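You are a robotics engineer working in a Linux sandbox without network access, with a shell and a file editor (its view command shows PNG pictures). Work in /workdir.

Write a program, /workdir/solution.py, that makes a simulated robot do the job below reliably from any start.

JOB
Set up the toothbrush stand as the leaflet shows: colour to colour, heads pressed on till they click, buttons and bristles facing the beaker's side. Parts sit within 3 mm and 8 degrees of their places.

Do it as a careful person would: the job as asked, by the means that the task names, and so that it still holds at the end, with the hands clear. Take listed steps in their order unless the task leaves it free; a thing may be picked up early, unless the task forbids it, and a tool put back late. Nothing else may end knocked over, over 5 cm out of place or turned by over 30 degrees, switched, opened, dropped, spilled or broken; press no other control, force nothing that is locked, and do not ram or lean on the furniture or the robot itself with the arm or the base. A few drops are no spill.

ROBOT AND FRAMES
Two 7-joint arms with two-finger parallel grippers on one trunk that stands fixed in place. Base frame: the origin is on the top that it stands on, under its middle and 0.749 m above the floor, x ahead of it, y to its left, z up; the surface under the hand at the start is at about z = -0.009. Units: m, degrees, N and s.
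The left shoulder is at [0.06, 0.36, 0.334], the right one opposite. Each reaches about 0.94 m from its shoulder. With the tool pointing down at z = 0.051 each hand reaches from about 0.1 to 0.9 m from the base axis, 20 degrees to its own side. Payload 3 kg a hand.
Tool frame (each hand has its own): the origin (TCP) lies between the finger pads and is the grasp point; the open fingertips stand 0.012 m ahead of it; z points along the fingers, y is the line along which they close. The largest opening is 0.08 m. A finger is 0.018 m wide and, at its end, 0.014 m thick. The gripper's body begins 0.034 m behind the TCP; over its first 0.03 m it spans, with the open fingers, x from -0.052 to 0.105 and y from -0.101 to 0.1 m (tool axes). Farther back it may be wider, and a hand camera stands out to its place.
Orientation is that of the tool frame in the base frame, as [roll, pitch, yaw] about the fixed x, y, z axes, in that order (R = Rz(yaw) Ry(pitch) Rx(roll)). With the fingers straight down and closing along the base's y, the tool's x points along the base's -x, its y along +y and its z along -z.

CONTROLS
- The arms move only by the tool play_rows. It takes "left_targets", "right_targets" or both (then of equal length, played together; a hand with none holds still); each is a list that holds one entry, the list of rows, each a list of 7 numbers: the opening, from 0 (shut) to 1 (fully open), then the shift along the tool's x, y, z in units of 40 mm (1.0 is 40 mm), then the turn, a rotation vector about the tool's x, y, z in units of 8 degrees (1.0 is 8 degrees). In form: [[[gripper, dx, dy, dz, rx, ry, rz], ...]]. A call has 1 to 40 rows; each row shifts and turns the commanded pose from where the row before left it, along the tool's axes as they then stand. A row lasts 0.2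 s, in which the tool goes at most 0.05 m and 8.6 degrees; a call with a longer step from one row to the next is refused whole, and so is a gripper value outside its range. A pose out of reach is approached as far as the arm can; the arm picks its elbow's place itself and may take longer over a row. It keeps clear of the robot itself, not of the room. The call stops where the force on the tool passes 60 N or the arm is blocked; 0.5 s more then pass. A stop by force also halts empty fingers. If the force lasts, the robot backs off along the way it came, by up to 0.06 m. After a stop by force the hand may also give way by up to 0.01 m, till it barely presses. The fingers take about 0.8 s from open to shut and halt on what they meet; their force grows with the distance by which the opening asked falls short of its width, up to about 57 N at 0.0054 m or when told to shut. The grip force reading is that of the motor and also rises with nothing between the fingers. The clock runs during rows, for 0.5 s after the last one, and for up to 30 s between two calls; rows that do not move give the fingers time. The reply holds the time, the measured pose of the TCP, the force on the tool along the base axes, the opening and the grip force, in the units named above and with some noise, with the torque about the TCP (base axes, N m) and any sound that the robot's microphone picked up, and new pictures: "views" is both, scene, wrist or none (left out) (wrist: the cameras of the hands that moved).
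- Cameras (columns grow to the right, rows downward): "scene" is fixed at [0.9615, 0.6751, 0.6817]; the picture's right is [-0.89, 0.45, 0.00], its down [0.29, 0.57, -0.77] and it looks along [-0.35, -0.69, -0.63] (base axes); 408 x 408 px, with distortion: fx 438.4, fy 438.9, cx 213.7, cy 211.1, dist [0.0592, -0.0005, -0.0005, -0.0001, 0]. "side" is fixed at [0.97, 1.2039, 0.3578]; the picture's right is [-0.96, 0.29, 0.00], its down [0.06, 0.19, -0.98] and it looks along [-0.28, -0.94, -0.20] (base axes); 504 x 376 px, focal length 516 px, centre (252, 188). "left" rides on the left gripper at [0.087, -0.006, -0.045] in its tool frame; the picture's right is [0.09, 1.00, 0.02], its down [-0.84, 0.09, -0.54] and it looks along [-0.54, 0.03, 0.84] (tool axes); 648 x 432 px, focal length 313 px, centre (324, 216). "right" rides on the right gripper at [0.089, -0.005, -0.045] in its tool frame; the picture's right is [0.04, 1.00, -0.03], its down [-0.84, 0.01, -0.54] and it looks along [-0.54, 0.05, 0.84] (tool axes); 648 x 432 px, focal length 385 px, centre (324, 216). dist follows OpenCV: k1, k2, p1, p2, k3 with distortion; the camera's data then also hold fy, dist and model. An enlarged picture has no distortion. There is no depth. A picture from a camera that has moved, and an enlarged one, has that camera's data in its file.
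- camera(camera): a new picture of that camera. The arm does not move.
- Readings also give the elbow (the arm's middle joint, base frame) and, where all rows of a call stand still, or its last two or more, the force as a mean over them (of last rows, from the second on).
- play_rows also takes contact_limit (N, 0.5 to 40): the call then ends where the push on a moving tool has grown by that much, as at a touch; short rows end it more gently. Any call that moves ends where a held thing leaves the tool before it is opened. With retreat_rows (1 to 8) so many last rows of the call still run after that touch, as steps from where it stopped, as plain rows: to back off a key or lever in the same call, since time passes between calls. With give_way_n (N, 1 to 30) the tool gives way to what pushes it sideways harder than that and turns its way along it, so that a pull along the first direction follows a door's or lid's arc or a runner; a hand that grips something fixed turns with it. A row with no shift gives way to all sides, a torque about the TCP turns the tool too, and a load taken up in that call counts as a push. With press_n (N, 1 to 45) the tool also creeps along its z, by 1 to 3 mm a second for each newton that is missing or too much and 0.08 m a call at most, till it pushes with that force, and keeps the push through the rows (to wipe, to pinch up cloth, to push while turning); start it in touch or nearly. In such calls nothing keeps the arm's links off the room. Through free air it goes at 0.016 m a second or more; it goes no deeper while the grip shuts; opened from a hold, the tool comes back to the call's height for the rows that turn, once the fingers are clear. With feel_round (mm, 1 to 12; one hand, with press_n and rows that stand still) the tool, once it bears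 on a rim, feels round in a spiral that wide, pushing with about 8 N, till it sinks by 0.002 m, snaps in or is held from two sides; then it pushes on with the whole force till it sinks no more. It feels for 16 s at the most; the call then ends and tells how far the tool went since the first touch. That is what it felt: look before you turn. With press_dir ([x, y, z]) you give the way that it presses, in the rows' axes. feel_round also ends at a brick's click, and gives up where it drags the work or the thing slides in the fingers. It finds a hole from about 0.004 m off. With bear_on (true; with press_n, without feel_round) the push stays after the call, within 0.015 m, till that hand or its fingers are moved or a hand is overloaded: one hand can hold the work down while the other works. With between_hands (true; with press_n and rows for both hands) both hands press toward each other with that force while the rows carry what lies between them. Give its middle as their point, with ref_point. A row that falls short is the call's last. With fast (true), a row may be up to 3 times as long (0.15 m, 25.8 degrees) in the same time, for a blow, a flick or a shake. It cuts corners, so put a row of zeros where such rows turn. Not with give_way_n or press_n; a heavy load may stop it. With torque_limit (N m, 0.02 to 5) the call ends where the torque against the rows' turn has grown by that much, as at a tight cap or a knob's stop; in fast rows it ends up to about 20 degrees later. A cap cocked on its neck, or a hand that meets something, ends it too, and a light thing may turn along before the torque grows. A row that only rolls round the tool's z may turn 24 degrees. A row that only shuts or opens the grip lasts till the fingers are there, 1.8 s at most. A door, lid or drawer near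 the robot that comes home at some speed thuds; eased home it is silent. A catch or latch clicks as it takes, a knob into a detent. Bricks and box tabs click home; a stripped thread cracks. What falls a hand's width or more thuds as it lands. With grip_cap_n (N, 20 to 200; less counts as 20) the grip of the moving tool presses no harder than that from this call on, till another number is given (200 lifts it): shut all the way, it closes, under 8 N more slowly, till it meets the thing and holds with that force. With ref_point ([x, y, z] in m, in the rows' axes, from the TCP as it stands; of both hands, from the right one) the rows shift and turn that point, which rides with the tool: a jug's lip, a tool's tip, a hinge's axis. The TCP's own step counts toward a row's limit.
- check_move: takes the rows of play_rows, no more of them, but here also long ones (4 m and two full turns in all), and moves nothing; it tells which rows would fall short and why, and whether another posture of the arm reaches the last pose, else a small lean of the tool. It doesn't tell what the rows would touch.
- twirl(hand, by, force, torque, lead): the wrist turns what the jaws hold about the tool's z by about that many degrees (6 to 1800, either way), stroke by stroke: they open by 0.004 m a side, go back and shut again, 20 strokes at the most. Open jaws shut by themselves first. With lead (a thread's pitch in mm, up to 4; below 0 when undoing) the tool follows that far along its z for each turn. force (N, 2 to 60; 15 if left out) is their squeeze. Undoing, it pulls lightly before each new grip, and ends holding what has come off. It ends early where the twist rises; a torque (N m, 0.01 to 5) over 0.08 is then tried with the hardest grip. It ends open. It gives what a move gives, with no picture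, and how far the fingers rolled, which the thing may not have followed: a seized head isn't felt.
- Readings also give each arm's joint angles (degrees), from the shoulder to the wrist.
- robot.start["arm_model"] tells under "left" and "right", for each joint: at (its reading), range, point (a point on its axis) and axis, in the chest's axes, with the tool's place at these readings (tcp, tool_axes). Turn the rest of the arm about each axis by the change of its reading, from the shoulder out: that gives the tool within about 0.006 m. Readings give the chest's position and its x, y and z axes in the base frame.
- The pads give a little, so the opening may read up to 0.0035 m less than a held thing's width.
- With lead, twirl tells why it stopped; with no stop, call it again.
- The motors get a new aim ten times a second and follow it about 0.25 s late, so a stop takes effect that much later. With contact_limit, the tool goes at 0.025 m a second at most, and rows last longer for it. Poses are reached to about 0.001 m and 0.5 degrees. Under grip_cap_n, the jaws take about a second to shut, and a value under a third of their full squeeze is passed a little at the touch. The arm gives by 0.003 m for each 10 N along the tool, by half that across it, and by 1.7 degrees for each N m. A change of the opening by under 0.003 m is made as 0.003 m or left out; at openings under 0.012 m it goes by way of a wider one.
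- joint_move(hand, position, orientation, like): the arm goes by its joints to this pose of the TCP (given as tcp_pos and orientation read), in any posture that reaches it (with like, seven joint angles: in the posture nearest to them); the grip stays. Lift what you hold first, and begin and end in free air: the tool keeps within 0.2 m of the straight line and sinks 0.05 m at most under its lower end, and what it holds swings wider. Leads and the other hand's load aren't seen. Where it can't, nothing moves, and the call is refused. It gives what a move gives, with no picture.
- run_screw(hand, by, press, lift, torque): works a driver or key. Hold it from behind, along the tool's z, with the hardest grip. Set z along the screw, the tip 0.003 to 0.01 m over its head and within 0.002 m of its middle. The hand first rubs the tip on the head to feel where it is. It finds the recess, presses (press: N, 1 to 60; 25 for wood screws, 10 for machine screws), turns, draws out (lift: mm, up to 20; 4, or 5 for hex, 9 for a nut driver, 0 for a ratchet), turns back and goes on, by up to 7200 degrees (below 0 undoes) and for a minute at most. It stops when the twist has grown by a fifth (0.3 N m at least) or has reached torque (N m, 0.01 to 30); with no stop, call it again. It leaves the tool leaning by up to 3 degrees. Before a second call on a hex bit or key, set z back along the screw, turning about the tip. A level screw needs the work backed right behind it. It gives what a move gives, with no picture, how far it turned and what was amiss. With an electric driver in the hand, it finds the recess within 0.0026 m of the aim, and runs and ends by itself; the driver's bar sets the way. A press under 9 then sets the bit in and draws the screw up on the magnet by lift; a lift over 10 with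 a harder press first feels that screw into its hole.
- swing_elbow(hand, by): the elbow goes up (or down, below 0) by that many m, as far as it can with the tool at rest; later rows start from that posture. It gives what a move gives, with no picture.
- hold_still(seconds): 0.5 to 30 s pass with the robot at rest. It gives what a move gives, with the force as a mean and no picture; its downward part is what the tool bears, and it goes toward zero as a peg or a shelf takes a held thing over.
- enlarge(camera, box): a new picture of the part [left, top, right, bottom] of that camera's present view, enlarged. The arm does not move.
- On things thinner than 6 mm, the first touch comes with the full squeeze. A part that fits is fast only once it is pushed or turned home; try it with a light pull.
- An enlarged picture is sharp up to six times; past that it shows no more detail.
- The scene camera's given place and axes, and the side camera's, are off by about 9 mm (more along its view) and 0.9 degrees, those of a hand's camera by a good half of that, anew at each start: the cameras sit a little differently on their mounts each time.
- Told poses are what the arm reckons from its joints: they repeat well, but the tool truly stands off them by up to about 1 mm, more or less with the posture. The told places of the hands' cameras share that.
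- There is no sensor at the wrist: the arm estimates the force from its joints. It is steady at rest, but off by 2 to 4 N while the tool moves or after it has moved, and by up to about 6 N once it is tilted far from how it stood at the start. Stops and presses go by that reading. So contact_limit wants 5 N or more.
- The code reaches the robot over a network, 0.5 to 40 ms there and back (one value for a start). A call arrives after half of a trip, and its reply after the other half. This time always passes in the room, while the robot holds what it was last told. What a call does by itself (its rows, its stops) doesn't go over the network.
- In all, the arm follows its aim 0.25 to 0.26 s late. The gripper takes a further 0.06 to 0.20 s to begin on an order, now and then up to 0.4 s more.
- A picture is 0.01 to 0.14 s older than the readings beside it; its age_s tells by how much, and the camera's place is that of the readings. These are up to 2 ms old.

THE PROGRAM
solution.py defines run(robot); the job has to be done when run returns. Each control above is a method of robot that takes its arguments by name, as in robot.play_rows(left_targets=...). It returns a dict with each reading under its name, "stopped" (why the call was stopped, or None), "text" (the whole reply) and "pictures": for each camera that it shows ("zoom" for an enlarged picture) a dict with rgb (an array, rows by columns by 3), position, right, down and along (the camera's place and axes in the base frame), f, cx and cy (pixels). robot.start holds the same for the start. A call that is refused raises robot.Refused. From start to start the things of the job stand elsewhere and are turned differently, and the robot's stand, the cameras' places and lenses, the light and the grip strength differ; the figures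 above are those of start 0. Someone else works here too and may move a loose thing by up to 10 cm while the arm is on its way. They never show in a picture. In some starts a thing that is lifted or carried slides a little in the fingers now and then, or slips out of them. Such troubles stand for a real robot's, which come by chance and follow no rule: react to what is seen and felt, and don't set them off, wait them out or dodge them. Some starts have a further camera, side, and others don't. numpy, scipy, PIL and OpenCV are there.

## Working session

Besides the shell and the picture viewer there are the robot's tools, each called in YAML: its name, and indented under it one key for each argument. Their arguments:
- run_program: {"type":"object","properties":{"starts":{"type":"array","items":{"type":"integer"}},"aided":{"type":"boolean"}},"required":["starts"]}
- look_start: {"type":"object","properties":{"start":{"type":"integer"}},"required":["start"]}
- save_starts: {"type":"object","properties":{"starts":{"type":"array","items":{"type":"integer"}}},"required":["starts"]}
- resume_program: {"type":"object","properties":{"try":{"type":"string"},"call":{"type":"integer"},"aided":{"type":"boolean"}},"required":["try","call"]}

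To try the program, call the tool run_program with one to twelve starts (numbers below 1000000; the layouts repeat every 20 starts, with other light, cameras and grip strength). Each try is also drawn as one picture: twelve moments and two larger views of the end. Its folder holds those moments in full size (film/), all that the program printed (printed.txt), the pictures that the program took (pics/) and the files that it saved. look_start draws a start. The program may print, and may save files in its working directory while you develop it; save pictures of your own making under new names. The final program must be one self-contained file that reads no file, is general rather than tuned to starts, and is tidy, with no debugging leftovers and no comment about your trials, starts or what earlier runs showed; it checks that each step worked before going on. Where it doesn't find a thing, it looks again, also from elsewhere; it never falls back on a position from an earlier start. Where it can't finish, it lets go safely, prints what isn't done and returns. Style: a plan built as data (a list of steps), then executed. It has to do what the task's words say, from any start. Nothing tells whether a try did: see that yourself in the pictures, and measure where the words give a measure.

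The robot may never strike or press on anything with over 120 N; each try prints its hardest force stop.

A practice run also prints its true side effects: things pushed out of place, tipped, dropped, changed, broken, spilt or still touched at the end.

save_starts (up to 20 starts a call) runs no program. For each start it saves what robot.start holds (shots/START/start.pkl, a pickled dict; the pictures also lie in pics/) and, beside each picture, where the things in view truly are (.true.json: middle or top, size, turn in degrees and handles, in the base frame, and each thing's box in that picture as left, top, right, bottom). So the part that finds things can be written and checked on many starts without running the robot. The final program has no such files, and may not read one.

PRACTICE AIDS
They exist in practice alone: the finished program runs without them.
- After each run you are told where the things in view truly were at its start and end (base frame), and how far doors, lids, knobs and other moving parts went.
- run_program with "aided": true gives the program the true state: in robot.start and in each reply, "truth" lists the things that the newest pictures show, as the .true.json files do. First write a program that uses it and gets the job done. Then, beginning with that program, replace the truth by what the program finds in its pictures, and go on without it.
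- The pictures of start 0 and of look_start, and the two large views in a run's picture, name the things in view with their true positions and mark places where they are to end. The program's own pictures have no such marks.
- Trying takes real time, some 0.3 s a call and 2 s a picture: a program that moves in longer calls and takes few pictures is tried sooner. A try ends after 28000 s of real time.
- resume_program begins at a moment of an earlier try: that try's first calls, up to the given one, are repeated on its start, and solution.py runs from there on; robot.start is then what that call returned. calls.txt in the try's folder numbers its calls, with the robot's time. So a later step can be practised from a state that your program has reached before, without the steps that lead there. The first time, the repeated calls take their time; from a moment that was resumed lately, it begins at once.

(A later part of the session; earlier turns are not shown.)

```bash
cd /workdir && cat src/60_job.py
```

```text
# ---------------------------------------------------------------- the job

Step = namedtuple("Step", "action kind colour", defaults=(None, None))

PLAN = ([Step("measure_stand"), Step("survey")]
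        + [Step("fit", "handle", colour) for colour in COLOURS] + [Step("inspect", "handle")]
        + [Step("fit", "ring", colour) for colour in COLOURS]
        + [Step("fit", "head", colour) for colour in COLOURS]
        + [Step("fit", "beaker"), Step("fit", "tube"), Step("inspect")])
ATTEMPTS = 12

# Viewpoints: the bearing from the arm's own direction, the dip below the level and the distance.
STAND_VIEWS = ((80, 55, 0.34), (20, 85, 0.5), (-50, 50, 0.42), (-110, 55, 0.34), (0, 62, 0.28))
SEARCH_VIEWS = ((-165, 58, 0.42), (-80, 58, 0.42), (70, 58, 0.42), (-5, 70, 0.42))


class Job:
    """Carries out the plan's steps."""

    def __init__(self, robot):
        self.hands = [Hand(robot, "left"), Hand(robot, "right")]
        self.parts = {(step.kind, step.colour): Part(step.kind, step.colour) for step in PLAN if step.action == "fit"}
        self.scene = self.planner = self.attempted = None
        self.troubles = Setback, robot.Refused, np.linalg.LinAlgError
        self.overviews, self.finished, self.attempts, self.searches = [], set(), Counter(), 0

    # Moving about

    def route(self, hand, target):
        if self.planner:
            return self.planner.route(hand, target)
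        level = max(hand.aim[2, 3], target[2, 3], 0.3)
        return [shift(z=level - pose[2, 3]) @ pose for pose in (hand.aim, target)] + [target]

    def travel(self, hand, target):
        if not hand.load and abs(hand.joints[2]) > 100 or not hand.reaches(*self.route(hand, target)):
            note("detour", hand.joints)
            self.park(hand)
        hand.move(*self.route(hand, target))

    def park(self, hand):
        """Takes the hand up and to its side, with the arm in an easy posture."""
        place = shift(0.45, 0.47 * hand.side, 0.43) @ TOOL_DOWN
        if distance(hand.aim[:3, 3], place[:3, 3]) < 0.01:
            return
        route = self.route(hand, place)
        if hand.reaches(*route):
            hand.move(*route)
        else:
            with suppress(Setback):
                hand.move(shift(z=max(0.3 - hand.aim[2, 3], 0)) @ hand.aim)
        if distance(hand.aim[:3, 3], place[:3, 3]) > 0.01 or np.abs(hand.joints[[2, 4]]).max() > 45:
            note("unwind", hand.joints)
            hand.unwind(place)

    def use(self, hand):
        """Makes room for one hand to work."""
        for other in self.hands:
            if other is not hand:
                self.park(other)

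    def reaches(self, hand, route):
        self.use(hand)
        return hand.reaches(*route)

    def nearest_hand(self, place):
        return min(self.hands, key=lambda hand: abs(distance(hand.shoulder[:2], place[:2]) - 0.45))

    def face(self, hand, target, bearing, dip, reach):
        """Points the camera at a target from about that side, as far as the arm finds it easy."""
        changes = grid(range(-180, 180, 15), (-15, -8, 0, 8, 15), (0, 0.06, 0.12))
        poses = np.array([hand.facing(target, reach + r, bearing + b, dip + d) for b, d, r in changes])
        cost = np.abs(changes) @ (1 / 40, 1 / 15, 10) + 3 * hand.strain(poses) ** 2 + 50 * (poses[:, 2, 3] < 0.2)
        if self.planner:
            cost += 50 * (self.planner.arm_gaps(hand, poses) < 0.02)
        if not hand.load:
            hand.opening = FULL_OPENING
        for pose in poses[np.argsort(cost)[:40]]:
            clear = not self.scene or gaps(pose[None], self.scene.things(hand.load), self.planner.boxes(hand))[0] > 0.03
            route = clear and self.route(hand, pose)
            if route and hand.reaches(*route):
                return hand.move(*route)
        raise Setback(f"the {hand.name} arm finds no viewpoint")

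    def look_round(self, hand, target, viewpoints, *framing):
        self.use(hand)
        views = []
        for bearing, dip, reach in viewpoints:
            self.face(hand, target, heading(target - hand.shoulder) + bearing * hand.side, dip, reach)
            views.append(hand.picture(*framing))
        return views

    # Finding things

    def measure_stand(self, step, attempt):
        """Finds the stand, and uses it to learn the parts' size and how the cameras sit."""
        self.overviews = []
        for hand in self.hands:
            place = np.array([0.46 + 0.05 * (attempt % 3 - (attempt > 0)), 0.24 * hand.side, 0])
            self.travel(hand, hand.facing(place, 0.56, -12 * attempt * hand.side, 82))
            self.overviews.append(hand.picture())
        found = find_stand(self.overviews, 0.022)
        if not found:
            raise Setback("the stand is not in sight")
        (stand, scale), sightings, touches = found, [], []
        for hand in self.hands:
            viewpoints = [(bearing + 7 * attempt, dip, reach) for bearing, dip, reach in STAND_VIEWS]
            views = self.look_round(hand, stand[:3, 3], viewpoints, carry(stand, border(*STAND_HALF) * scale), 0.02)
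            sightings.append(sight_stand(views, stand, scale))
            if len(sightings[-1]) < 4:
                raise Setback("the stand is not seen clearly")
            stand, scale, _ = calibrate(sightings, touches, stand, scale)
            spot = shift(*carry(stand, np.array([25, 5, 0]) * scale) + FINGERTIP * UP) @ TOOL_DOWN
            touches.append(self.touch(hand, spot))
            hand.opening = FULL_OPENING
            hand.move(shift(z=0.05) @ spot)
            sightings[-1] += sight_stand([hand.picture()], stand, scale)
            hand.move(shift(z=0.2) @ spot)
        stand, scale, corrections = calibrate(sightings, touches, stand, scale)
        well = carry(stand, (circle(10, -8) + (*WELLS["beaker"][:2], 0)) * scale)
        for hand, correction, triples, overview in zip(self.hands, corrections, sightings, self.overviews):
            hand.tune(correction, [overview] + [triple[0] for triple in triples], well)
        self.scene = Scene(self.parts, stand, scale, [triple[0] for triple in sum(sightings, [])] + self.overviews)
        self.scene.find_leaflet(self.overviews)
        self.scene.find_trays(self.overviews)
        self.scene.find_table(self.overviews)
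        self.planner = Planner(self.scene, self.hands, self.reaches)

    def touch(self, hand, pose):
        """The height at which the fingertips meet a surface, which is expected at that pose."""
        hand.opening = SHUT
        hand.move(shift(z=0.2) @ pose, shift(z=0.01) @ pose)
        for _ in range(3):
            if 0 < hand.feel(shift(z=-0.012) @ pose, 0.002) < 0.016:
                height = hand.pose[2, 3] - FINGERTIP
                hand.move(shift(z=0.01) @ pose)
                return height
        raise Setback("the stand's top is not felt where it was seen")

    def search(self, place, thorough):
        """Looks at a place from four sides, a little differently each time."""
        hand = self.nearest_hand(place)
        target = np.r_[place[:2], self.scene.table + 0.03]
        self.searches += thorough
        viewpoints = [(bearing + wrap(35 * self.searches, 90), dip, reach) for bearing, dip, reach in SEARCH_VIEWS]
        views = self.look_round(hand, target, viewpoints)
        if not thorough:
            self.overviews += views
            self.scene.find_leaflet(self.overviews)
            self.scene.find_table(self.overviews)
        self.scene.find_trays(views)
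        showing = [view for view in views if view.shows(view.project(carry(self.scene.stand, self.scene.top))).mean() > 0.7]
        if len(showing) > 1:
            self.scene.follow_stand(showing)
        self.scene.search(views, target, hand.picture, thorough)

    def look_for_stand(self, hand):
        if not self.scene.follow_stand(self.look_round(hand, self.scene.stand[:3, 3], SEARCH_VIEWS)):
            raise Setback("the stand is not in sight")

    def survey(self, step, attempt):
        """Looks over both sides of the stand, and then for whatever is still missing."""
        for side in (-1, 1):
            beside = carry(self.scene.stand, (0, 0.28 * side, 0))
            trays = [tray[:3, 3] for tray in self.scene.trays if distance(tray[:3, 3], beside) < 0.22]
            self.search((trays + [beside])[0], attempt > 0)
        self.overviews = []
        missing = [part for part in self.parts.values() if part.pose is None]
        if missing:
            self.look_for(*missing)

    def look_for(self, *parts):
        """Searches where the parts were last seen, then all over the table; returns whether they were found."""
        places = [carry(self.scene.stand, (0, y, 0)) for y in (0.3, -0.3, 0)]
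        last = parts[0].last
        for place in places if last is None else [last] + sorted(places, key=lambda place: distance(place, last)):
            self.search(place, True)
            if all(part.pose is not None for part in parts):
                return True
        for (kind, colour), part in self.parts.items():
            self.attempts[Step("fit", kind, colour)] += ATTEMPTS // 3 * (part.pose is None)
        return False

    def look_at(self, hand, part, spread):
        """Measures a part from where the hand is; returns the view."""
        view = hand.picture(self.scene.skin(part), 0.012)
        self.scene.cover([view], part)
        pose, share = self.scene.measure(part, part.pose, [view], spread, 0.002, 8)
        likeness = self.scene.likeness(part, pose, [view])
        note("look", part, "%.2f %.2f" % (share, likeness), (pose[:3, 3] - part.pose[:3, 3]) * 1e3, turn_of(inverse(part.pose) @ pose))
        if share < 0.5 or likeness < 0.1:
            part.lose()
            raise Setback(f"the {part} is not where it was")
        part.pose = pose
        return view

    # Handling

    def pick(self, grasp, goals):
        """Takes hold of a part after a last look at it."""
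        _, hand, part, hold, opening = grasp
        self.use(hand)
        lean = 4 if part.tilt() > 3 or part.kind == "ring" else 0.5
        for _ in range(3):
            hand.opening, self.attempted = opening, part.pose @ hold
            self.travel(hand, self.attempted @ shift(z=-HOVER))
            view = self.look_at(hand, part, [0.002, 0.002, 0.001, lean, lean, 6 if SYMMETRY[part.kind] > 90 else 0.01])
            self.scene.settle(part, view)
            grasp = self.planner.grasp(part, goals, [hand])
            if not grasp:
                raise Setback(f"there is no room to take the {part}")
            _, _, _, hold, opening = grasp
            if turns_between(part.pose @ hold, hand.aim) < 10:
                break
        hand.opening, pose = opening, part.pose @ hold
        note("pick", part, hand.name, "%.1f" % grasp.cost, pose[:3, 3] * 1e3, "lean %.0f" % angle_between(-pose[:3, 2], UP), "turn %.0f" % heading(hold[:3, 0]), "open %.1f" % (opening * 1e3))
        if turns_between(pose, hand.aim) >= 10:
            self.travel(hand, pose @ shift(z=-HOVER))
        hand.move(pose @ shift(z=-HOVER), pose @ shift(z=-0.045), step=0.008)
        short = hand.feel(pose, 0.005)
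        if short > 2.5 * MM and hand.feel(pose) > 2.5 * MM:
            hand.move(pose @ shift(z=-HOVER), step=0.015)
            part.lose()
            raise Setback(f"something is in the way of the {part}")
        if self.scene.caught(part):
            hand.feel(shift(z=-0.012) @ pose, 0.002)
        elif short:
            hand.move(hand.aim @ shift(z=-MM))
        stopped = hand.set_jaws(0, grip_cap_n=SQUEEZE[part.kind])
        hand.load, hand.held, hand.release = part, inverse(hand.pose) @ part.pose, opening
        hand.held = shift(y=-(hand.held @ hold)[1, 3]) @ hand.held
        thickness = self.planner.thickness(part, inverse(hold))
        note("gripped %.1f of %.1f" % (hand.width * 1e3, thickness * 1e3), "%.1f" % (short * 1e3), stopped or "")
        if stopped or abs(hand.width + 1.3 * MM - thickness) > 3.5 * MM:
            self.let_go(hand)
            part.lose()
            raise Setback(f"the {part} is not between the fingers")

    def lift(self, hand):
        if self.scene.caught(hand.load):
            self.lever(hand)
        hand.move(shift(z=0.03) @ hand.aim, step=0.01)

    def lever(self, hand):
        """Eases the held ring off a tray's rim, stroke by stroke, while a fingertip keeps the tray down.

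        The ring is free once that fingertip, set down farther out, lands on the rim: the tray has not come along.
        """
        ring, outward = hand.load, -TRIAL_SHIFT * self.scene.inward(self.scene.middle(hand.load))
        stroke = self.planner.levering(ring, hand.aim)
        for _ in range(10):
            hand.press(12, stroke)
            note("levered", hand.pose[:3, 3] * 1e3, hand.force, hand.reply[f"{hand.name}_wrist_torque"], hand.width)
            levered = hand.pose
            hand.ease()
            over, beside = shift(z=0.012) @ levered, shift(*outward) @ shift(z=0.012) @ levered
            hand.edge(over, beside)
            free = all(hand.feel(shift(z=-depth) @ beside, 0.002) for depth in (0.009, 0.01))
            note("  trial", free, hand.pose[2, 3] - levered[2, 3], hand.width)
            if hand.width < 0.015:
                break
            if free:
                return
            hand.edge(beside, over, shift(z=0.001) @ levered)
            hand.set_jaws(hand.release)
            hand.edge(shift(z=0.002) @ levered, shift(z=0.003) @ stroke[0], stroke[0])
            hand.set_jaws(0)
            if hand.width < 0.015:
                break
        self.let_go(hand)
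        ring.lose()
        raise Setback(f"the {ring} does not come off the tray's rim")

    def let_go(self, hand):
        hand.load.pose = hand.pose @ hand.held
        hand.set_jaws(hand.release)
        hand.load = None
        hand.move(*[hand.aim @ shift(z=-z) for z in (0.003, 0.007, 0.012, 0.02, HOVER)], step=0.015)

    def look_in_hand(self, hand, *framed, shaken=False):
        """Measures how the part sits in the fingers, in which a shaken one may have swung; returns the view."""
        part, pads = hand.load, hand.pose @ shift(z=0.005)
        part.pose = hand.pose @ hand.held
        view = hand.picture(np.concatenate([self.scene.skin(part), *framed]), 0.012)
        self.scene.cover([view], part)
        spread = [0.0015, 0.0005, 0.002, 1.5, 3, 3 if part.kind in ("handle", "tube") else 0.01]
        fits = {swing: self.scene.measure(part, pads @ turn(y=swing) @ inverse(pads) @ part.pose, [view], spread, 0.003, 6, pads)
                for swing in ((0, -4, 4, -8, 8, -13, 13) if shaken else (0,))}
        pose, share = fits[max(fits, key=lambda swing: fits[swing][1] - abs(swing) / 400)]
        change = inverse(hand.pose) @ pose @ inverse(hand.held)
        note("in hand %.2f" % share, change[:3, 3] * 1e3, turn_of(change), "w %.1f" % (hand.width * 1e3))
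        if share < 0.4:
            raise Setback(f"the {part} is not seen in the fingers")
        part.pose, hand.held = pose, inverse(hand.pose) @ pose
        return view

    def look_at_seat(self, hand, shaken=False):
        """Measures the held part and, in the same view, the stand or handle that is to take it; returns whether that is seen."""
        part, scene = hand.load, self.scene
        mouth = carry(scene.seat(part), circle(0.02 if part.kind in STATIONS else 0.05, -0.015))
        view = self.look_in_hand(hand, mouth, shaken=shaken)
        if part.kind in STATIONS:
            handle = self.parts["handle", part.colour]
            scene.cover([view], handle)
            pose, share = scene.fit(handle, handle.pose, [view], [0.001, 0.001, 0.0004, 0.1, 0.1, 0.1], 0.002, 4)
            note("  handle %.2f" % share, (pose[:3, 3] - handle.pose[:3, 3]) * 1e3)
            handle.pose = pose if share > 0.45 else handle.pose
        else:
            view.hide(scene.things())
            pose, share = fit_stand(view, scene.stand, scene.scale, [0.001, 0.001, 1e-5, 1e-3, 1e-3, 0.2], 0.002, 0)
            note("  stand %.2f" % share, (pose[:3, 3] - scene.stand[:3, 3]) * 1e3)
            scene.stand = pose if share > 0.45 else scene.stand
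        return share > 0.45

    def carry_to_seat(self, hand, height):
        """Brings the held part over its seat and looks at both; returns the turn about its axis with which it is to go in."""
        part, gripped = hand.load, hand.held
        for first in (True, False, False):
            cost, goal = self.planner.goal(hand, part, inverse(hand.held), hand.release, self.planner.seats(part))
            if cost > BARRED + 15:
                break
            spin = inverse(self.scene.seat(part)) @ goal
            self.travel(hand, shift(z=height) @ goal @ inverse(hand.held))
            if not self.look_at_seat(hand) and first:
                self.look_for_stand(hand)
            elif part.kind == "head" and (hand.held - gripped)[2, 3] > 1.4 * MM:
                break
            elif turns_between(goal @ inverse(hand.held), hand.aim) < 10:
                return spin
        raise Setback(f"the {part} has shifted in the fingers")

    def lower_into_seat(self, hand):
        """Lines the held part up with its seat and lowers it till it rests there."""
        part, scene = hand.load, self.scene
        travel = (147 - STATIONS[part.kind] if part.kind in STATIONS else DEPTHS[part.kind]) * scene.scale
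        entered = travel - 3 * MM if part.kind == "head" else 2.5 * MM
        spin = self.carry_to_seat(hand, travel + 0.02)

        def over(height, aside=(0, 0)):
            return shift(*aside, height) @ scene.seat(part) @ spin @ inverse(hand.held)

        for aside in MM * np.array([(0, 0), (0, 0), (1.5, 0), (-1.5, 0), (0, 1.5), (0, -1.5)]):
            hand.move(over(travel + 0.016, aside), over(travel + 0.005, aside), step=0.005)
            for _ in range(2):
                hand.feel(over(-0.008, aside))
                offset = inverse(scene.seat(part)) @ hand.pose @ hand.held
                note("  lowered", offset[:3, 3] * 1e3, hand.force)
                if offset[2, 3] < entered:
                    return
            hand.move(over(travel + 0.02), step=0.006)
            self.look_at_seat(hand, shaken=True)
        raise Setback(f"the {part} does not go into its place")

    def press_home(self, hand):
        """Presses a head on; returns whether it clicked."""
        heard = ""
        for force, rows in ((20, 11), (33, 9), (45, 13)):
            heard = hand.press(force, [hand.aim] * rows)
            if heard:
                break
        for _ in range(0 if heard else 3):
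            if not heard and hand.force[2] < 52:
                hand.play(hand.path([hand.aim @ shift(z=0.002)] * 3, 0.001))
                heard = hand.reply.get("heard")
        hand.ease()
        note("  pressed", force, heard, (inverse(self.scene.seat(hand.load)) @ hand.pose @ hand.held)[:3, 3] * 1e3)
        return bool(heard)

    def set_down(self, hand, lying=False):
        """Stands or lays the held part on a bare place of the table."""
        part = hand.load
        part.pose = hand.pose @ hand.held
        goal = self.planner.goal(hand, part, inverse(hand.held), hand.release, self.planner.spots(part, lying))[1]
        if goal is None:
            raise Setback(f"there is no room to set the {part} down")
        self.travel(hand, shift(z=0.03) @ goal @ inverse(hand.held))
        with suppress(Setback):
            self.look_in_hand(hand, shaken=True)
            hand.move(shift(z=0.012) @ goal @ inverse(hand.held), step=0.008)
        hand.feel(shift(z=goal[2, 3] - (hand.aim @ hand.held)[2, 3] - 0.008) @ hand.aim, 0.002)
        self.let_go(hand)

    def spin(self, part, pose):
        """By how much a part in that pose is turned from the way it is to face."""
        period = SYMMETRY[part.kind]
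        return wrap(heading((inverse(self.scene.stand) @ pose)[:3, 0]), period) if period > 90 else 0.0

    def sits(self, part, pose):
        """Whether a part in that pose is down in its seat, which then centres it, and faces the right way."""
        offset, spin = inverse(self.scene.seat(part)) @ pose, self.spin(part, pose)
        tilt = angle_between(pose[:3, 2], UP)
        note("sits", part, offset[:3, 3] * 1e3, "%.1f %.1f" % (spin, tilt))
        return np.hypot(*offset[:2, 3]) < 5 * MM and abs(offset[2, 3]) < 3.5 * MM and abs(spin) < 6 and tilt < 6

    # The steps

    def fit(self, step, attempt):
        """Puts a part in its place."""
        part = self.parts[step.kind, step.colour]
        if any(hand.load for hand in self.hands):
            raise Setback("a hand is not free")
        if part.kind == "head":
            self.choose_head(part)
        if part.pose is None and not self.look_for(part):
            raise Setback(f"the {part} is not found")
        if part.kind != "head" and self.sits(part, part.pose):
            part.seated = True
            return
        ready = not (part.lying() and part.kind in STATIONS or self.scene.caught(part))
        grasp = ready and self.planner.grasp(part, self.planner.seats(part))
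        if not grasp:
            self.make_ready(part)
            return
        hand, on_shaft = grasp.hand, self.on_shaft(part, part)
        self.pick(grasp, self.planner.seats(part))
        if not on_shaft or abs(self.spin(part, part.pose)) > 5:
            self.lift(hand)
            self.lower_into_seat(hand)
        clicked = part.kind == "head" and self.press_home(hand)
        self.let_go(hand)
        if clicked:
            part.pose, part.seated = self.scene.seat(part), True
            return
        part.pose = upright(part.pose)
        self.look_at(hand, part, [0.001, 0.001, 0.002, 0.5, 0.5, 4])
        if part.kind == "head" and not on_shaft or not self.sits(part, part.pose):
            raise Setback(f"the {part} does not sit right")
        part.seated = True

    def on_shaft(self, head, part):
        """Whether a head is already on the shaft that is to take that part."""
        return head.kind == "head" and distance(head.pose[:3, 3], self.scene.seat(part)[:3, 3]) < 0.03

    def choose_head(self, part):
        """The heads are all alike: makes the easiest one this step's part."""
        def effort(head):
            grasp = not head.lying() and self.planner.grasp(head, self.planner.seats(part))
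            return not self.on_shaft(head, part), grasp.cost if grasp else np.inf, head.tilt()

        loose = [other for other in self.scene.known() if other.kind == "head" and not other.seated]
        if loose:
            part.swap(min(loose, key=effort))

    def make_ready(self, part):
        """Stands a lying part up or turns it so that this can be done, or takes away a neighbour that is in the way."""
        candidates = [part]
        for other in candidates:
            for lying in (False, True)[:1 + other.lying()]:
                spots = self.planner.spots(other, lying)
                grasp = self.planner.grasp(other, spots)
                if grasp:
                    note("setting aside", other, lying)
                    unsure = other.lying() or self.scene.caught(other)
                    self.pick(grasp, spots)
                    self.lift(grasp.hand)
                    self.set_down(grasp.hand, lying)
                    if unsure:
                        other.lose()
                        self.look_for(other)
                    else:
                        self.look_at(grasp.hand, other, [0.002, 0.002, 0.001, 2, 2, 8])
                    return
            candidates += [one for one in self.planner.blockers(other, spots) if one not in candidates]
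        part.lose()
        raise Setback(f"there is no way to take the {part}")

    def inspect(self, step, attempt):
        """Looks at the stand from the front and checks the parts that have been put in."""
        scene = self.scene
        target = scene.on_stand((-20, 0, 70))
        hand = self.nearest_hand(target)
        self.use(hand)
        seated = [part for part in scene.known() if part.seated]
        views = []
        for bearing in (150, 210):
            self.face(hand, target, heading(scene.stand[:3, 0]) + bearing, 48, 0.3)
            views.append(hand.picture(np.concatenate([scene.on_stand(border(*STAND_HALF)), *map(scene.skin, seated)]), 0.01))
        if not scene.follow_stand(views):
            self.look_for_stand(hand)
            raise Setback("the stand was moved")
        for part in seated:
            scene.cover(views, part)
            showing = scene.shown(part, part.pose, views)
            if not showing or scene.carries(part):
                continue
            pose, share = scene.measure(part, part.pose, showing, [0.002, 0.002, 0.002, 1, 1, 8], 0.003, 3)
            seen = share > 0.4 and scene.likeness(part, pose, showing) > 0.1
            note("inspect", part, "%.2f %.2f" % (share, scene.likeness(part, pose, showing)), len(showing), self.sits(part, pose))
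            if seen and self.sits(part, pose):
                continue
            part.pose, part.seated = pose, False
            if part.kind in STATIONS and self.parts["head", part.colour] in seated:
                self.attempts[Step("fit", part.kind, part.colour)] = ATTEMPTS
            elif not seen:
                part.lose()
        if not all(part.seated for part in seated):
            raise Setback("a part is out of place")

    def recover(self, hand):
        """Lifts a hand clear, and sets down what it still holds."""
        part = hand.load
        if part:
            part.pose = hand.pose @ hand.held
            hand.set_jaws(0)
            if hand.width < 2.5 * MM:
                hand.load = None
                part.lose()
        if hand.aim[2, 3] < 0.22:
            hand.move(shift(z=HOVER) @ hand.aim, step=0.015)
        if hand.load:
            self.set_down(hand, part.lying())
            part.lose()

    def done(self, step):
        return self.parts[step.kind, step.colour].seated if step.action == "fit" else step in self.finished

    def possible(self, step):
        before = {"ring": "handle", "head": "ring"}.get(step.kind)
        ready = step is PLAN[0] or self.scene and (not before or self.parts[before, step.colour].seated)
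        return ready and self.attempts[step] < ATTEMPTS

    def effort(self, step):
        """How hard a step looks among those for the other colours."""
        part = self.parts.get((step.kind, step.colour))
        if step.action != "fit" or step.kind not in ("handle", "ring") or part.pose is None:
            return 0
        return max(self.planner.holds(part)[0].min(), 1) + self.attempts[step] + 3 * self.scene.caught(part)

    def execute(self, plan):
        """Works through the steps in their order, the easiest colour first; returns those that could not be done."""
        while True:
            open_steps = [step for step in plan if not self.done(step)]
            possible = list(filter(self.possible, open_steps))
            if not possible:
                return open_steps
            step = min((step for step in possible if step[:2] == possible[0][:2]), key=self.effort)
            note("STEP", *step, self.attempts[step], self.hands[0].reply["clock"], self.hands[1].reply["clock"])
            self.attempted = None
            try:
                getattr(self, step.action)(step, self.attempts[step])
                self.finished.add(step)
            except self.troubles as setback:
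                print(f"Setback: {setback}.")
                note("SETBACK", setback)
                if self.attempted is not None:
                    self.planner.failed.append(self.attempted)
                for hand in self.hands:
                    with suppress(*self.troubles):
                        self.recover(hand)
            self.attempts[step] += 1

    def finish(self):
        """Leaves both hands empty and clear of the work."""
        for hand in self.hands:
            for action in (self.recover, self.recover, self.park):
                with suppress(*self.troubles):
                    action(hand)


def run(robot):
    job = Job(robot)
    undone = job.execute(PLAN)
    job.finish()
    for step in undone:
        print("Not done:", *filter(None, step))
    if not undone:
        print("The toothbrush stand is set up.")
```

```bash
cd /workdir && cat src/35_scene.py
```

```text
# ---------------------------------------------------------------- the scene

class Part:
    """A loose part of the set. Its pose is None while its place is not known."""

    def __init__(self, kind, colour):
        self.kind, self.colour, self.shape = kind, colour, SHAPES[kind]
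        self.pose, self.last, self.hue, self.seated = None, None, 44.0, False
        self.paint = colour if colour in PAINTS else "warm"

    def __str__(self):
        return f"{self.kind} ({self.colour})" if self.colour else self.kind

    def looks(self, lying=False):
        looks = LYING_HEAD if lying and self.kind == "head" else LOOKS[self.kind]
        return [(self.paint if paint == "own" else paint, weight, points) for paint, weight, points in looks]

    def tilt(self):
        return angle_between(self.pose[:3, 2], UP)

    def lying(self):
        return self.tilt() > 45

    def lose(self):
        self.last, self.pose, self.seated = self.pose[:3, 3], None, False

    def swap(self, other):
        self.pose, self.hue, other.pose, other.hue = other.pose, other.hue, self.pose, self.hue


class Scene:
    """What is known of the table: the stand, the parts, and the trays and leaflet that are in the way."""

    def __init__(self, parts, stand, scale, stand_views):
        self.parts, self.stand, self.scale = parts, stand, scale
        self.table = stand[2, 3] - STAND_HEIGHT * scale
        self.trays, self.walls, self.edge = [], [], None
        self.leaflet = self.spots = np.zeros((0, 3))
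        top = grid(np.linspace(-66, 66, 34), np.linspace(-118, 118, 60), [0])
        holes = [(x, y, 16) for x, y in SOCKETS] + list(WELLS.values())
        self.top = scale * top[np.all([np.hypot(top[:, 0] - x, top[:, 1] - y) > r + 1 for x, y, r in holes], 0)]
        hues = [hue_at(stand_views, self.on_stand(oval(x, y, 17, 19)[0])) for x, y in SOCKETS]
        self.order = min(itertools.permutations(COLOURS),
                         key=lambda order: sum(wrap(hue - HUES[colour]) ** 2 for hue, colour in zip(hues, order)))

    def on_stand(self, points):
        return carry(self.stand @ sized(self.scale), points)

    def seat(self, part):
        """The pose in which a part is to end."""
        if part.kind in STATIONS:
            place = carry(self.parts["handle", part.colour].pose, UP * STATIONS[part.kind] * self.scale)
            return frame(place, self.stand[:3, :3])
        place = WELLS[part.kind] if part.kind in WELLS else SOCKETS[self.order.index(part.colour)]
        return self.stand @ shift(*self.scale * np.array([*place[:2], -DEPTHS[part.kind]]))

    def carries(self, part):
        return part.kind == "handle" and self.parts["ring", part.colour].seated

    def skin(self, part, pose=None):
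        return carry(part.pose if pose is None else pose, part.shape.skin * self.scale)

    def middle(self, part, pose=None):
        return carry(part.pose if pose is None else pose, UP * part.shape.height * self.scale / 2)

    def known(self, *left_out):
        return [part for part in self.parts.values() if part.pose is not None and part not in left_out]

    def things(self, *left_out):
        """Points on everything that a touch could upset."""
        return np.concatenate([self.leaflet] + [self.skin(part) for part in self.known(*left_out)])

    def ledges(self):
        """Points on the trays' rims and pegs and on the stand's top."""
        return np.concatenate([carry(self.stand, self.top)] + [carry(tray, TRAY_LEDGES) for tray in self.trays])

    def ground(self, points):
        """The height of the table, tray or stand under each point."""
        height = np.full(np.shape(points)[:-1], self.table)
        surfaces = [(tray, TRAY_HALF, self.table + TRAY_FLOOR) for tray in self.trays]
        for placed, half, level in surfaces + [(self.stand @ sized(self.scale), STAND_HALF, self.stand[2, 3])]:
            height[np.all(np.abs(carry(inverse(placed), points)[..., :2]) < half, -1)] = level
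        return height

    def inward(self, place):
        """From a place on a tray's rim, the way into the tray; None elsewhere."""
        for tray in self.trays:
            local, inner = carry(inverse(tray), place)[:2], np.subtract(TRAY_HALF, 12)
            way = np.clip(local, -inner, inner) - local
            if 2 < np.linalg.norm(way) < 18 and place[2] < self.table + 0.02:
                return unit(tray[:3, :2] @ way)
        return None

    def caught(self, part):
        """Whether a part is a ring that sits across a tray's rim, and may cling to it."""
        return part.kind == "ring" and not part.lying() and self.inward(self.middle(part)) is not None

    def overview(self, views):
        self.cover(views)
        return Chart(views, (-0.1, -0.8), (1.0, 0.8), 0.005)

    def follow_stand(self, views):
        """Finds the stand anew if it has been moved, and takes its parts along; returns whether it is seen."""
        def fitted(pose, slack):
            def to_camera(x, view):
                k = 3 + 2 * views.index(view)
                return shift(*x[k:k + 2]) @ inverse(view.pose) @ pose @ shift(*x[:2]) @ turn(z=x[2]) @ sized(self.scale)

            spread = [slack, slack, 500 * slack] + [0.6 * MM] * (2 * len(views))
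            x, share, _ = align_widely(views, STAND, to_camera, spread, slack, 4, 0.7)
            return pose @ shift(*x[:2]) @ turn(z=x[2]), share

        self.cover(views)
        pose, share = fitted(self.stand, 0.003)
        if share < 0.55:
            self.cover(views, *self.known())
            found = find_stand(views, self.stand[2, 3])
            if not found:
                return False
            pose = fitted(shift(z=self.stand[2, 3] - found[0][2, 3]) @ upright(found[0]), 0.005)[0]
        note("follow stand %.2f" % share, (pose[:3, 3] - self.stand[:3, 3]) * 1e3, turn_of(inverse(self.stand) @ pose))
        if distance(carry(pose, self.top), carry(self.stand, self.top)).max() > 2.5 * MM:
            for part in self.known():
                part.pose = pose @ inverse(self.stand) @ part.pose if part.seated else part.pose
            self.stand = pose
        return True

    def find_leaflet(self, views):
        self.leaflet, self.walls = np.zeros((0, 3)), []
        across = np.linspace(-190, 190, 7)
        looks = [("pale", 1.0, np.r_[grid([-10], across, [0]), grid([-60, -120], [-190, 190], [0])]),
                 ("pale", -1.0, np.r_[grid([20], across, [0]), grid([-20, -60], [-235, 235], [0])])]
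        placings = [shift(z=self.table + 0.004) @ turn(z=a) @ turn(y=LEAFLET_SLOPE) for a in range(-88, 90, 4)]
        score, pose = self.overview(views).find(looks, MM, placings, 1, 0.1)[0]

        def board(x):
            foot = shift(x[0], x[1]) @ frame(pose[:3, 3]) @ turn(z=x[2])
            return foot @ frame(axes=pose[:3, :3]) @ turn(y=x[3]) @ sized(MM * (1 + x[4]))

        if score > 0.3:
            x = align_widely(views, LEAFLET, lambda x, view: inverse(view.pose) @ board(x),
                             [0.01, 0.01, 3, 3, 0.04], 0.01, 2, 0.7)[0]
            self.leaflet = carry(board(x), grid(np.linspace(-300, 0, 21), np.linspace(-210, 210, 29), [2]))
            self.walls = [self.leaflet]

    def find_trays(self, views):
        """Finds the trays in the views; those out of sight stay as they were last seen."""
        looks = [("table", 1.0, border(148, 120)), ("table", -1.0, border(102, 80)), ("pale", -0.5, border(60, 40))]
        placings = [shift(z=self.table + TRAY_RIM) @ turn(z=heading(self.stand[:3, 0]) + a) for a in range(-88, 90, 4)]
        taken, found = np.r_[self.leaflet, self.stand[None, :3, 3]][:, :2], []
        guesses = self.overview(views).find(looks, MM, placings, 4, 0.18)
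        masks = [view.painted("table") for view in views]
        for _, pose in guesses:
            def tray(x, pose=pose):
                return pose @ shift(x[0], x[1]) @ turn(z=x[2]) @ np.diag([MM * (1 + x[3]), MM * (1 + x[4]), MM, 1])

            rim = carry(pose, border(*TRAY_HALF) * MM)
            in_view = np.mean([view.shows(view.project(rim)) for view in views]) > (0.75 if self.trays else 0.3)
            if in_view and len(found) < 2 and distance(taken, pose[:2, 3]).min() > 0.1:
                x, share, _ = align_widely(masks, TRAY, lambda x, view: inverse(view.pose) @ tray(x),
                                           [0.01, 0.01, 4, 0.06, 0.06], 0.012, 4)
                note("tray", "%.2f" % share, tray(x)[:3, 3] * 1e3)
                found += [tray(x)] * int(share > 0.52)
        kept = [old for old in self.trays if all(distance(old[:3, 3], new[:3, 3]) > 0.18 for new in found)]
        self.trays = (found + kept)[:2]

    def find_table(self, views):
        """Finds the table's outline and the bare places on it."""
        chart = self.overview(views)
        bare = cv2.erode(np.uint8(chart.layer("table", self.table) > 0.35), np.ones((5, 5)))
        labels = cv2.connectedComponents(bare)[1]
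        bare = np.uint8(np.bincount(labels.ravel(), bare.ravel())[labels] * chart.cell ** 2 > 0.03)
        inside = [np.argwhere(bare) * chart.cell + chart.low, self.ledges()[:, :2]]
        self.edge = cv2.convexHull(np.float32(np.concatenate(inside)))
        spots = np.argwhere(cv2.erode(bare, np.ones((13, 13)))[::6, ::6]) * 6 * chart.cell + chart.low
        self.spots = np.c_[spots, np.full(len(spots), self.table)]

    def fit(self, part, pose, views, spread, reach, tries=0, pivot=None):
        """The part's pose near the given one, and the share of its outline that the views confirm."""
        pivot = frame(self.middle(part, pose), pose[:3, :3]) if pivot is None else pivot
        local = inverse(pivot) @ pose
        slack = [0.6 * MM] * (2 * len(views) if len(views) > 1 else 0)

        def to_camera(x, view):
            k = 6 + 2 * views.index(view)
            return shift(*x[k:k + 2]) @ inverse(view.pose) @ pivot @ nudge(x) @ local @ sized(self.scale)

        x, share, _ = align_widely(views, part.shape, to_camera, [*spread, *slack], reach, tries, 0.8)
        return pivot @ nudge(x) @ local, share

    def settle(self, part, view):
        """Takes a part that seems nearly upright in a view to stand flat, and on the ground if it is near to it."""
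        if part.tilt() < (6 if part.kind == "ring" else 2.5) or self.caught(part):
            middle, flat = self.middle(part), upright(part.pose)
            flat = shift(*middle - self.middle(part, flat)) @ flat
            sight, sink = middle - view.pose[:3, 3], self.ground(middle) - flat[2, 3]
            grounded = -3.5 * MM < sink < 2.5 * MM and not self.caught(part)
            part.pose = shift(*grounded * sight * sink / min(sight[2], -0.03)) @ flat

    def cover(self, views, *left_out):
        points = np.concatenate([self.things(*left_out), carry(self.stand, self.top)])
        for view in views:
            view.hide(points, self.walls)

    def likeness(self, part, pose, views):
        """How well the paints agree with the part being in that pose."""
        total = 0.0
        for paint, weight, points in part.looks(pose[2, 2] < 0.7):
            points = carry(pose @ sized(self.scale), points)
            found = np.concatenate([sample(view.paint(paint), view.project(points))
                                    [view.sees(carry(inverse(view.pose), points))] for view in views])
            total += weight * found.sum() / (len(found) + 0.5)
        if part.kind == "ring":
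            total *= ramp(np.mean([self.near_wall(part, pose, view) for view in views]), 0.1, 0.5)
        return total

    def near_wall(self, ring, pose, view):
        """How much of a ring's colour is on its near side, where a handle without it shows its white collar."""
        facing = pose @ turn(z=heading(carry(inverse(pose), view.pose[:3, 3])))
        points = carry(facing @ sized(self.scale), grid([7.2], [-2, 0, 2], [5.5, 7.5]))
        return sample(view.paint(ring.paint), view.project(points)).mean()

    def panel_turn(self, pose, views):
        """The turn about a handle's axis that best explains where its white panel is seen, and how much that gains."""
        angles = np.arange(0, 360, 5)
        heights = np.array([10, 18, 104, 110, 31, 38, 45, 52, 59, 66, 72, 93])[:, None]
        points, normals = printed(SHAPES["handle"].lofts[0], heights, angles)
        points, normals = carry(pose @ sized(self.scale), points), normals @ pose[:3, :3].T
        white = np.zeros(len(angles))
        for view in views:
            seen = view.sees(carry(inverse(view.pose), points).reshape(-1, 3)).reshape(points.shape[:2])
            weight = seen * ramp((unit(view.pose[:3, 3] - points) * normals).sum(-1), 0.12, 0.6)
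            strength = sample(view.paint("strength"), view.project(points))
            if weight.sum() > 3:
                body = np.percentile(strength[weight > 0], 85)
                white += (weight * (ramp(strength, 0.65 * body + 1e-3, 0.4 * body) - 0.4))[4:].mean(0)
        matches = (np.abs(wrap(angles - angles[:, None])) < 35) @ white / 13
        return wrap(angles[np.argmax(matches)]), matches.max() - matches[0]

    def measure(self, part, pose, views, spread, reach, tries, pivot=None):
        """As fit, but a handle is also turned to where its panel is seen."""
        pose, share = self.fit(part, pose, views, spread, reach, tries, pivot)
        if part.kind == "handle":
            angle, gain = self.panel_turn(pose, views)
            note("   panel", angle, "%.2f" % gain)
            if gain > (0.12 if len(views) == 1 else 0.04):
                return self.fit(part, pose @ turn(z=angle), views, [*spread[:5], 5], reach, tries, pivot)
        return pose, share

    def shown(self, part, pose, views, least=0.4):
        """Those of the views that show enough of a part, the sharpest first."""
        views = [view for view in views if view.sees(carry(inverse(view.pose), self.skin(part, pose))).mean() > least]
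        return sorted(views, key=lambda view: distance(view.pose[:3, 3], pose[:3, 3]) / view.f)

    def examine(self, part, pose, views):
        """Refines a guess of a part's pose; returns how convincing it is, and the pose."""
        lean = 5 if pose[2, 2] < 0.998 or part.kind in ("ring", "beaker") else 1
        spread = [0.003, 0.003, 0.002, lean, lean, 12]
        pose, share = self.measure(part, pose, views, spread, 0.003, 8 if len(views) == 1 else 2)
        return share * min(1.0, self.likeness(part, pose, views) / 0.45), pose

    def placings(self, part, lying):
        """The ways in which a part may rest on the table, a tray or the stand."""
        turns = {"head": range(0, 360, 30), "tube": range(0, 180, 15)}.get(part.kind, [0])
        level = self.table + TRAY_FLOOR * 0.7
        if not lying:
            return [shift(z=level) @ turn(z=a) for a in turns]
        levels, rolls = [level, self.stand[2, 3]], [180] if part.kind == "head" else turns[::3]
        side = [shift(z=z + LYING[part.kind] * self.scale) @ turn(z=a) @ turn(y=-90) @ turn(z=roll)
                for z in levels for a in range(0, 360, 10) for roll in rolls]
        return side + [shift(z=levels[1]) @ turn(z=a) for a in turns]

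    def search(self, views, centre, closer, thorough):
        """Checks the loose parts round a place, then looks there for the missing ones; if thorough, also for fallen ones.

        closer(points, margin) gives an enlarged view of some points.
        """
        for part in self.known():
            self.cover(views, part)
            showing = self.shown(part, part.pose, views, 0.6)
            if not part.seated and len(showing) > 1 and self.examine(part, part.pose, showing[:4])[0] < 0.55:
                note("lost", part)
                part.lose()
        sought = [part for part in self.parts.values() if part.pose is None]
        bands = self.on_stand(np.concatenate([oval(x, y, 17, 19)[0] for x, y in SOCKETS]))
        for lying, kind in itertools.product((False, True)[:1 + thorough], ("handle", "tube", "beaker", "head", "ring")):
            missing = [part for part in sought if part.kind == kind and part.pose is None]
            if missing:
                for view in views:
                    view.hide(np.concatenate([self.things(), bands]), self.walls)
                chart = Chart(views, centre[:2] - 0.28, centre[:2] + 0.28, 0.002)
                refuted = []
                for part in missing:
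                    self.find(part, chart, lying, closer, refuted if kind == "head" else [])
        for part in sought:
            if part.kind == "handle" and part.pose is not None:
                self.cover(views, part)
                angle, gain = self.panel_turn(part.pose, self.shown(part, part.pose, views, 0.2))
                part.pose = part.pose @ turn(z=angle * (gain > 0.1))
        for kind in ("handle", "ring"):
            orange, yellow = self.parts[kind, "orange"], self.parts[kind, "yellow"]
            if orange.hue > yellow.hue and not (orange.seated or yellow.seated):
                orange.swap(yellow)

    def vacant(self, part, pose):
        """Whether a part could be there: over the table, and in no other thing."""
        middle, skin = self.middle(part, pose), cKDTree(self.skin(part, pose))
        if any(np.median(skin.query(self.skin(other))[0]) < 4 * MM for other in self.known() if other.kind == part.kind):
            return False
        return (cv2.pointPolygonTest(self.edge, middle[:2].tolist(), True) > -0.03
                and middle[2] > self.ground(middle) - 0.012 and np.all(distance(self.things(), middle) > 0.0035))

    def in_seat(self, part, views):
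        """A guess (score, pose) that a part which was last seen near its seat is in it, if that looks likely."""
        if part.last is None or part.kind in STATIONS and not self.parts["handle", part.colour].seated:
            return []
        seat = self.seat(part) @ shift(z=14 * self.scale * (part.kind == "head"))
        poses = [seat @ turn(z=a) for a in range(0, 360, 20)]
        score, pose = max(((self.likeness(part, pose, views), pose) for pose in poses), key=lambda guess: guess[0])
        return [(score, pose)] if score > 0.25 and distance(part.last, seat[:3, 3]) < 0.1 else []

    def find(self, part, chart, lying, closer, refuted):
        self.cover(chart.views)
        centred = shift(z=-part.shape.height * self.scale / 2)
        placings = [shift(*(p @ centred)[:2, 3]) @ p for p in self.placings(part, lying)]
        guesses = [(score, guess) for score, guess in chart.find(part.looks(lying), self.scale, placings, 9, 0.014)
                   if score > 0.25 and self.vacant(part, guess)]
        for score, guess in self.in_seat(part, chart.views) + guesses[:5]:
            views = self.shown(part, guess, chart.views)[:4]
            if len(views) < 2 or score in refuted:
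                continue
            quality, pose = self.examine(part, guess, views)
            note(" ", part, "%.2f" % score, "%.2f" % quality, pose[:3, 3] * 1e3, pose[2, 2].round(2))
            needed = 0.7
            if quality > 0.35 and (quality < 0.75 or lying or part.kind in STATIONS):
                close = closer(self.skin(part, pose), 0.015)
                self.cover([close])
                if self.shown(part, pose, [close]):
                    views, needed = [close], 0.6
                    quality, pose = self.examine(part, pose, views)
                    note("     closer %.2f" % quality, pose[:3, 3] * 1e3, pose[2, 2].round(2))
            if quality > needed and self.vacant(part, pose):
                part.pose = pose
                self.settle(part, views[0])
                part.hue = hue_at(chart.views, carry(pose @ sized(self.scale), part.looks()[0][2]))
                return
            refuted.append(score)
```

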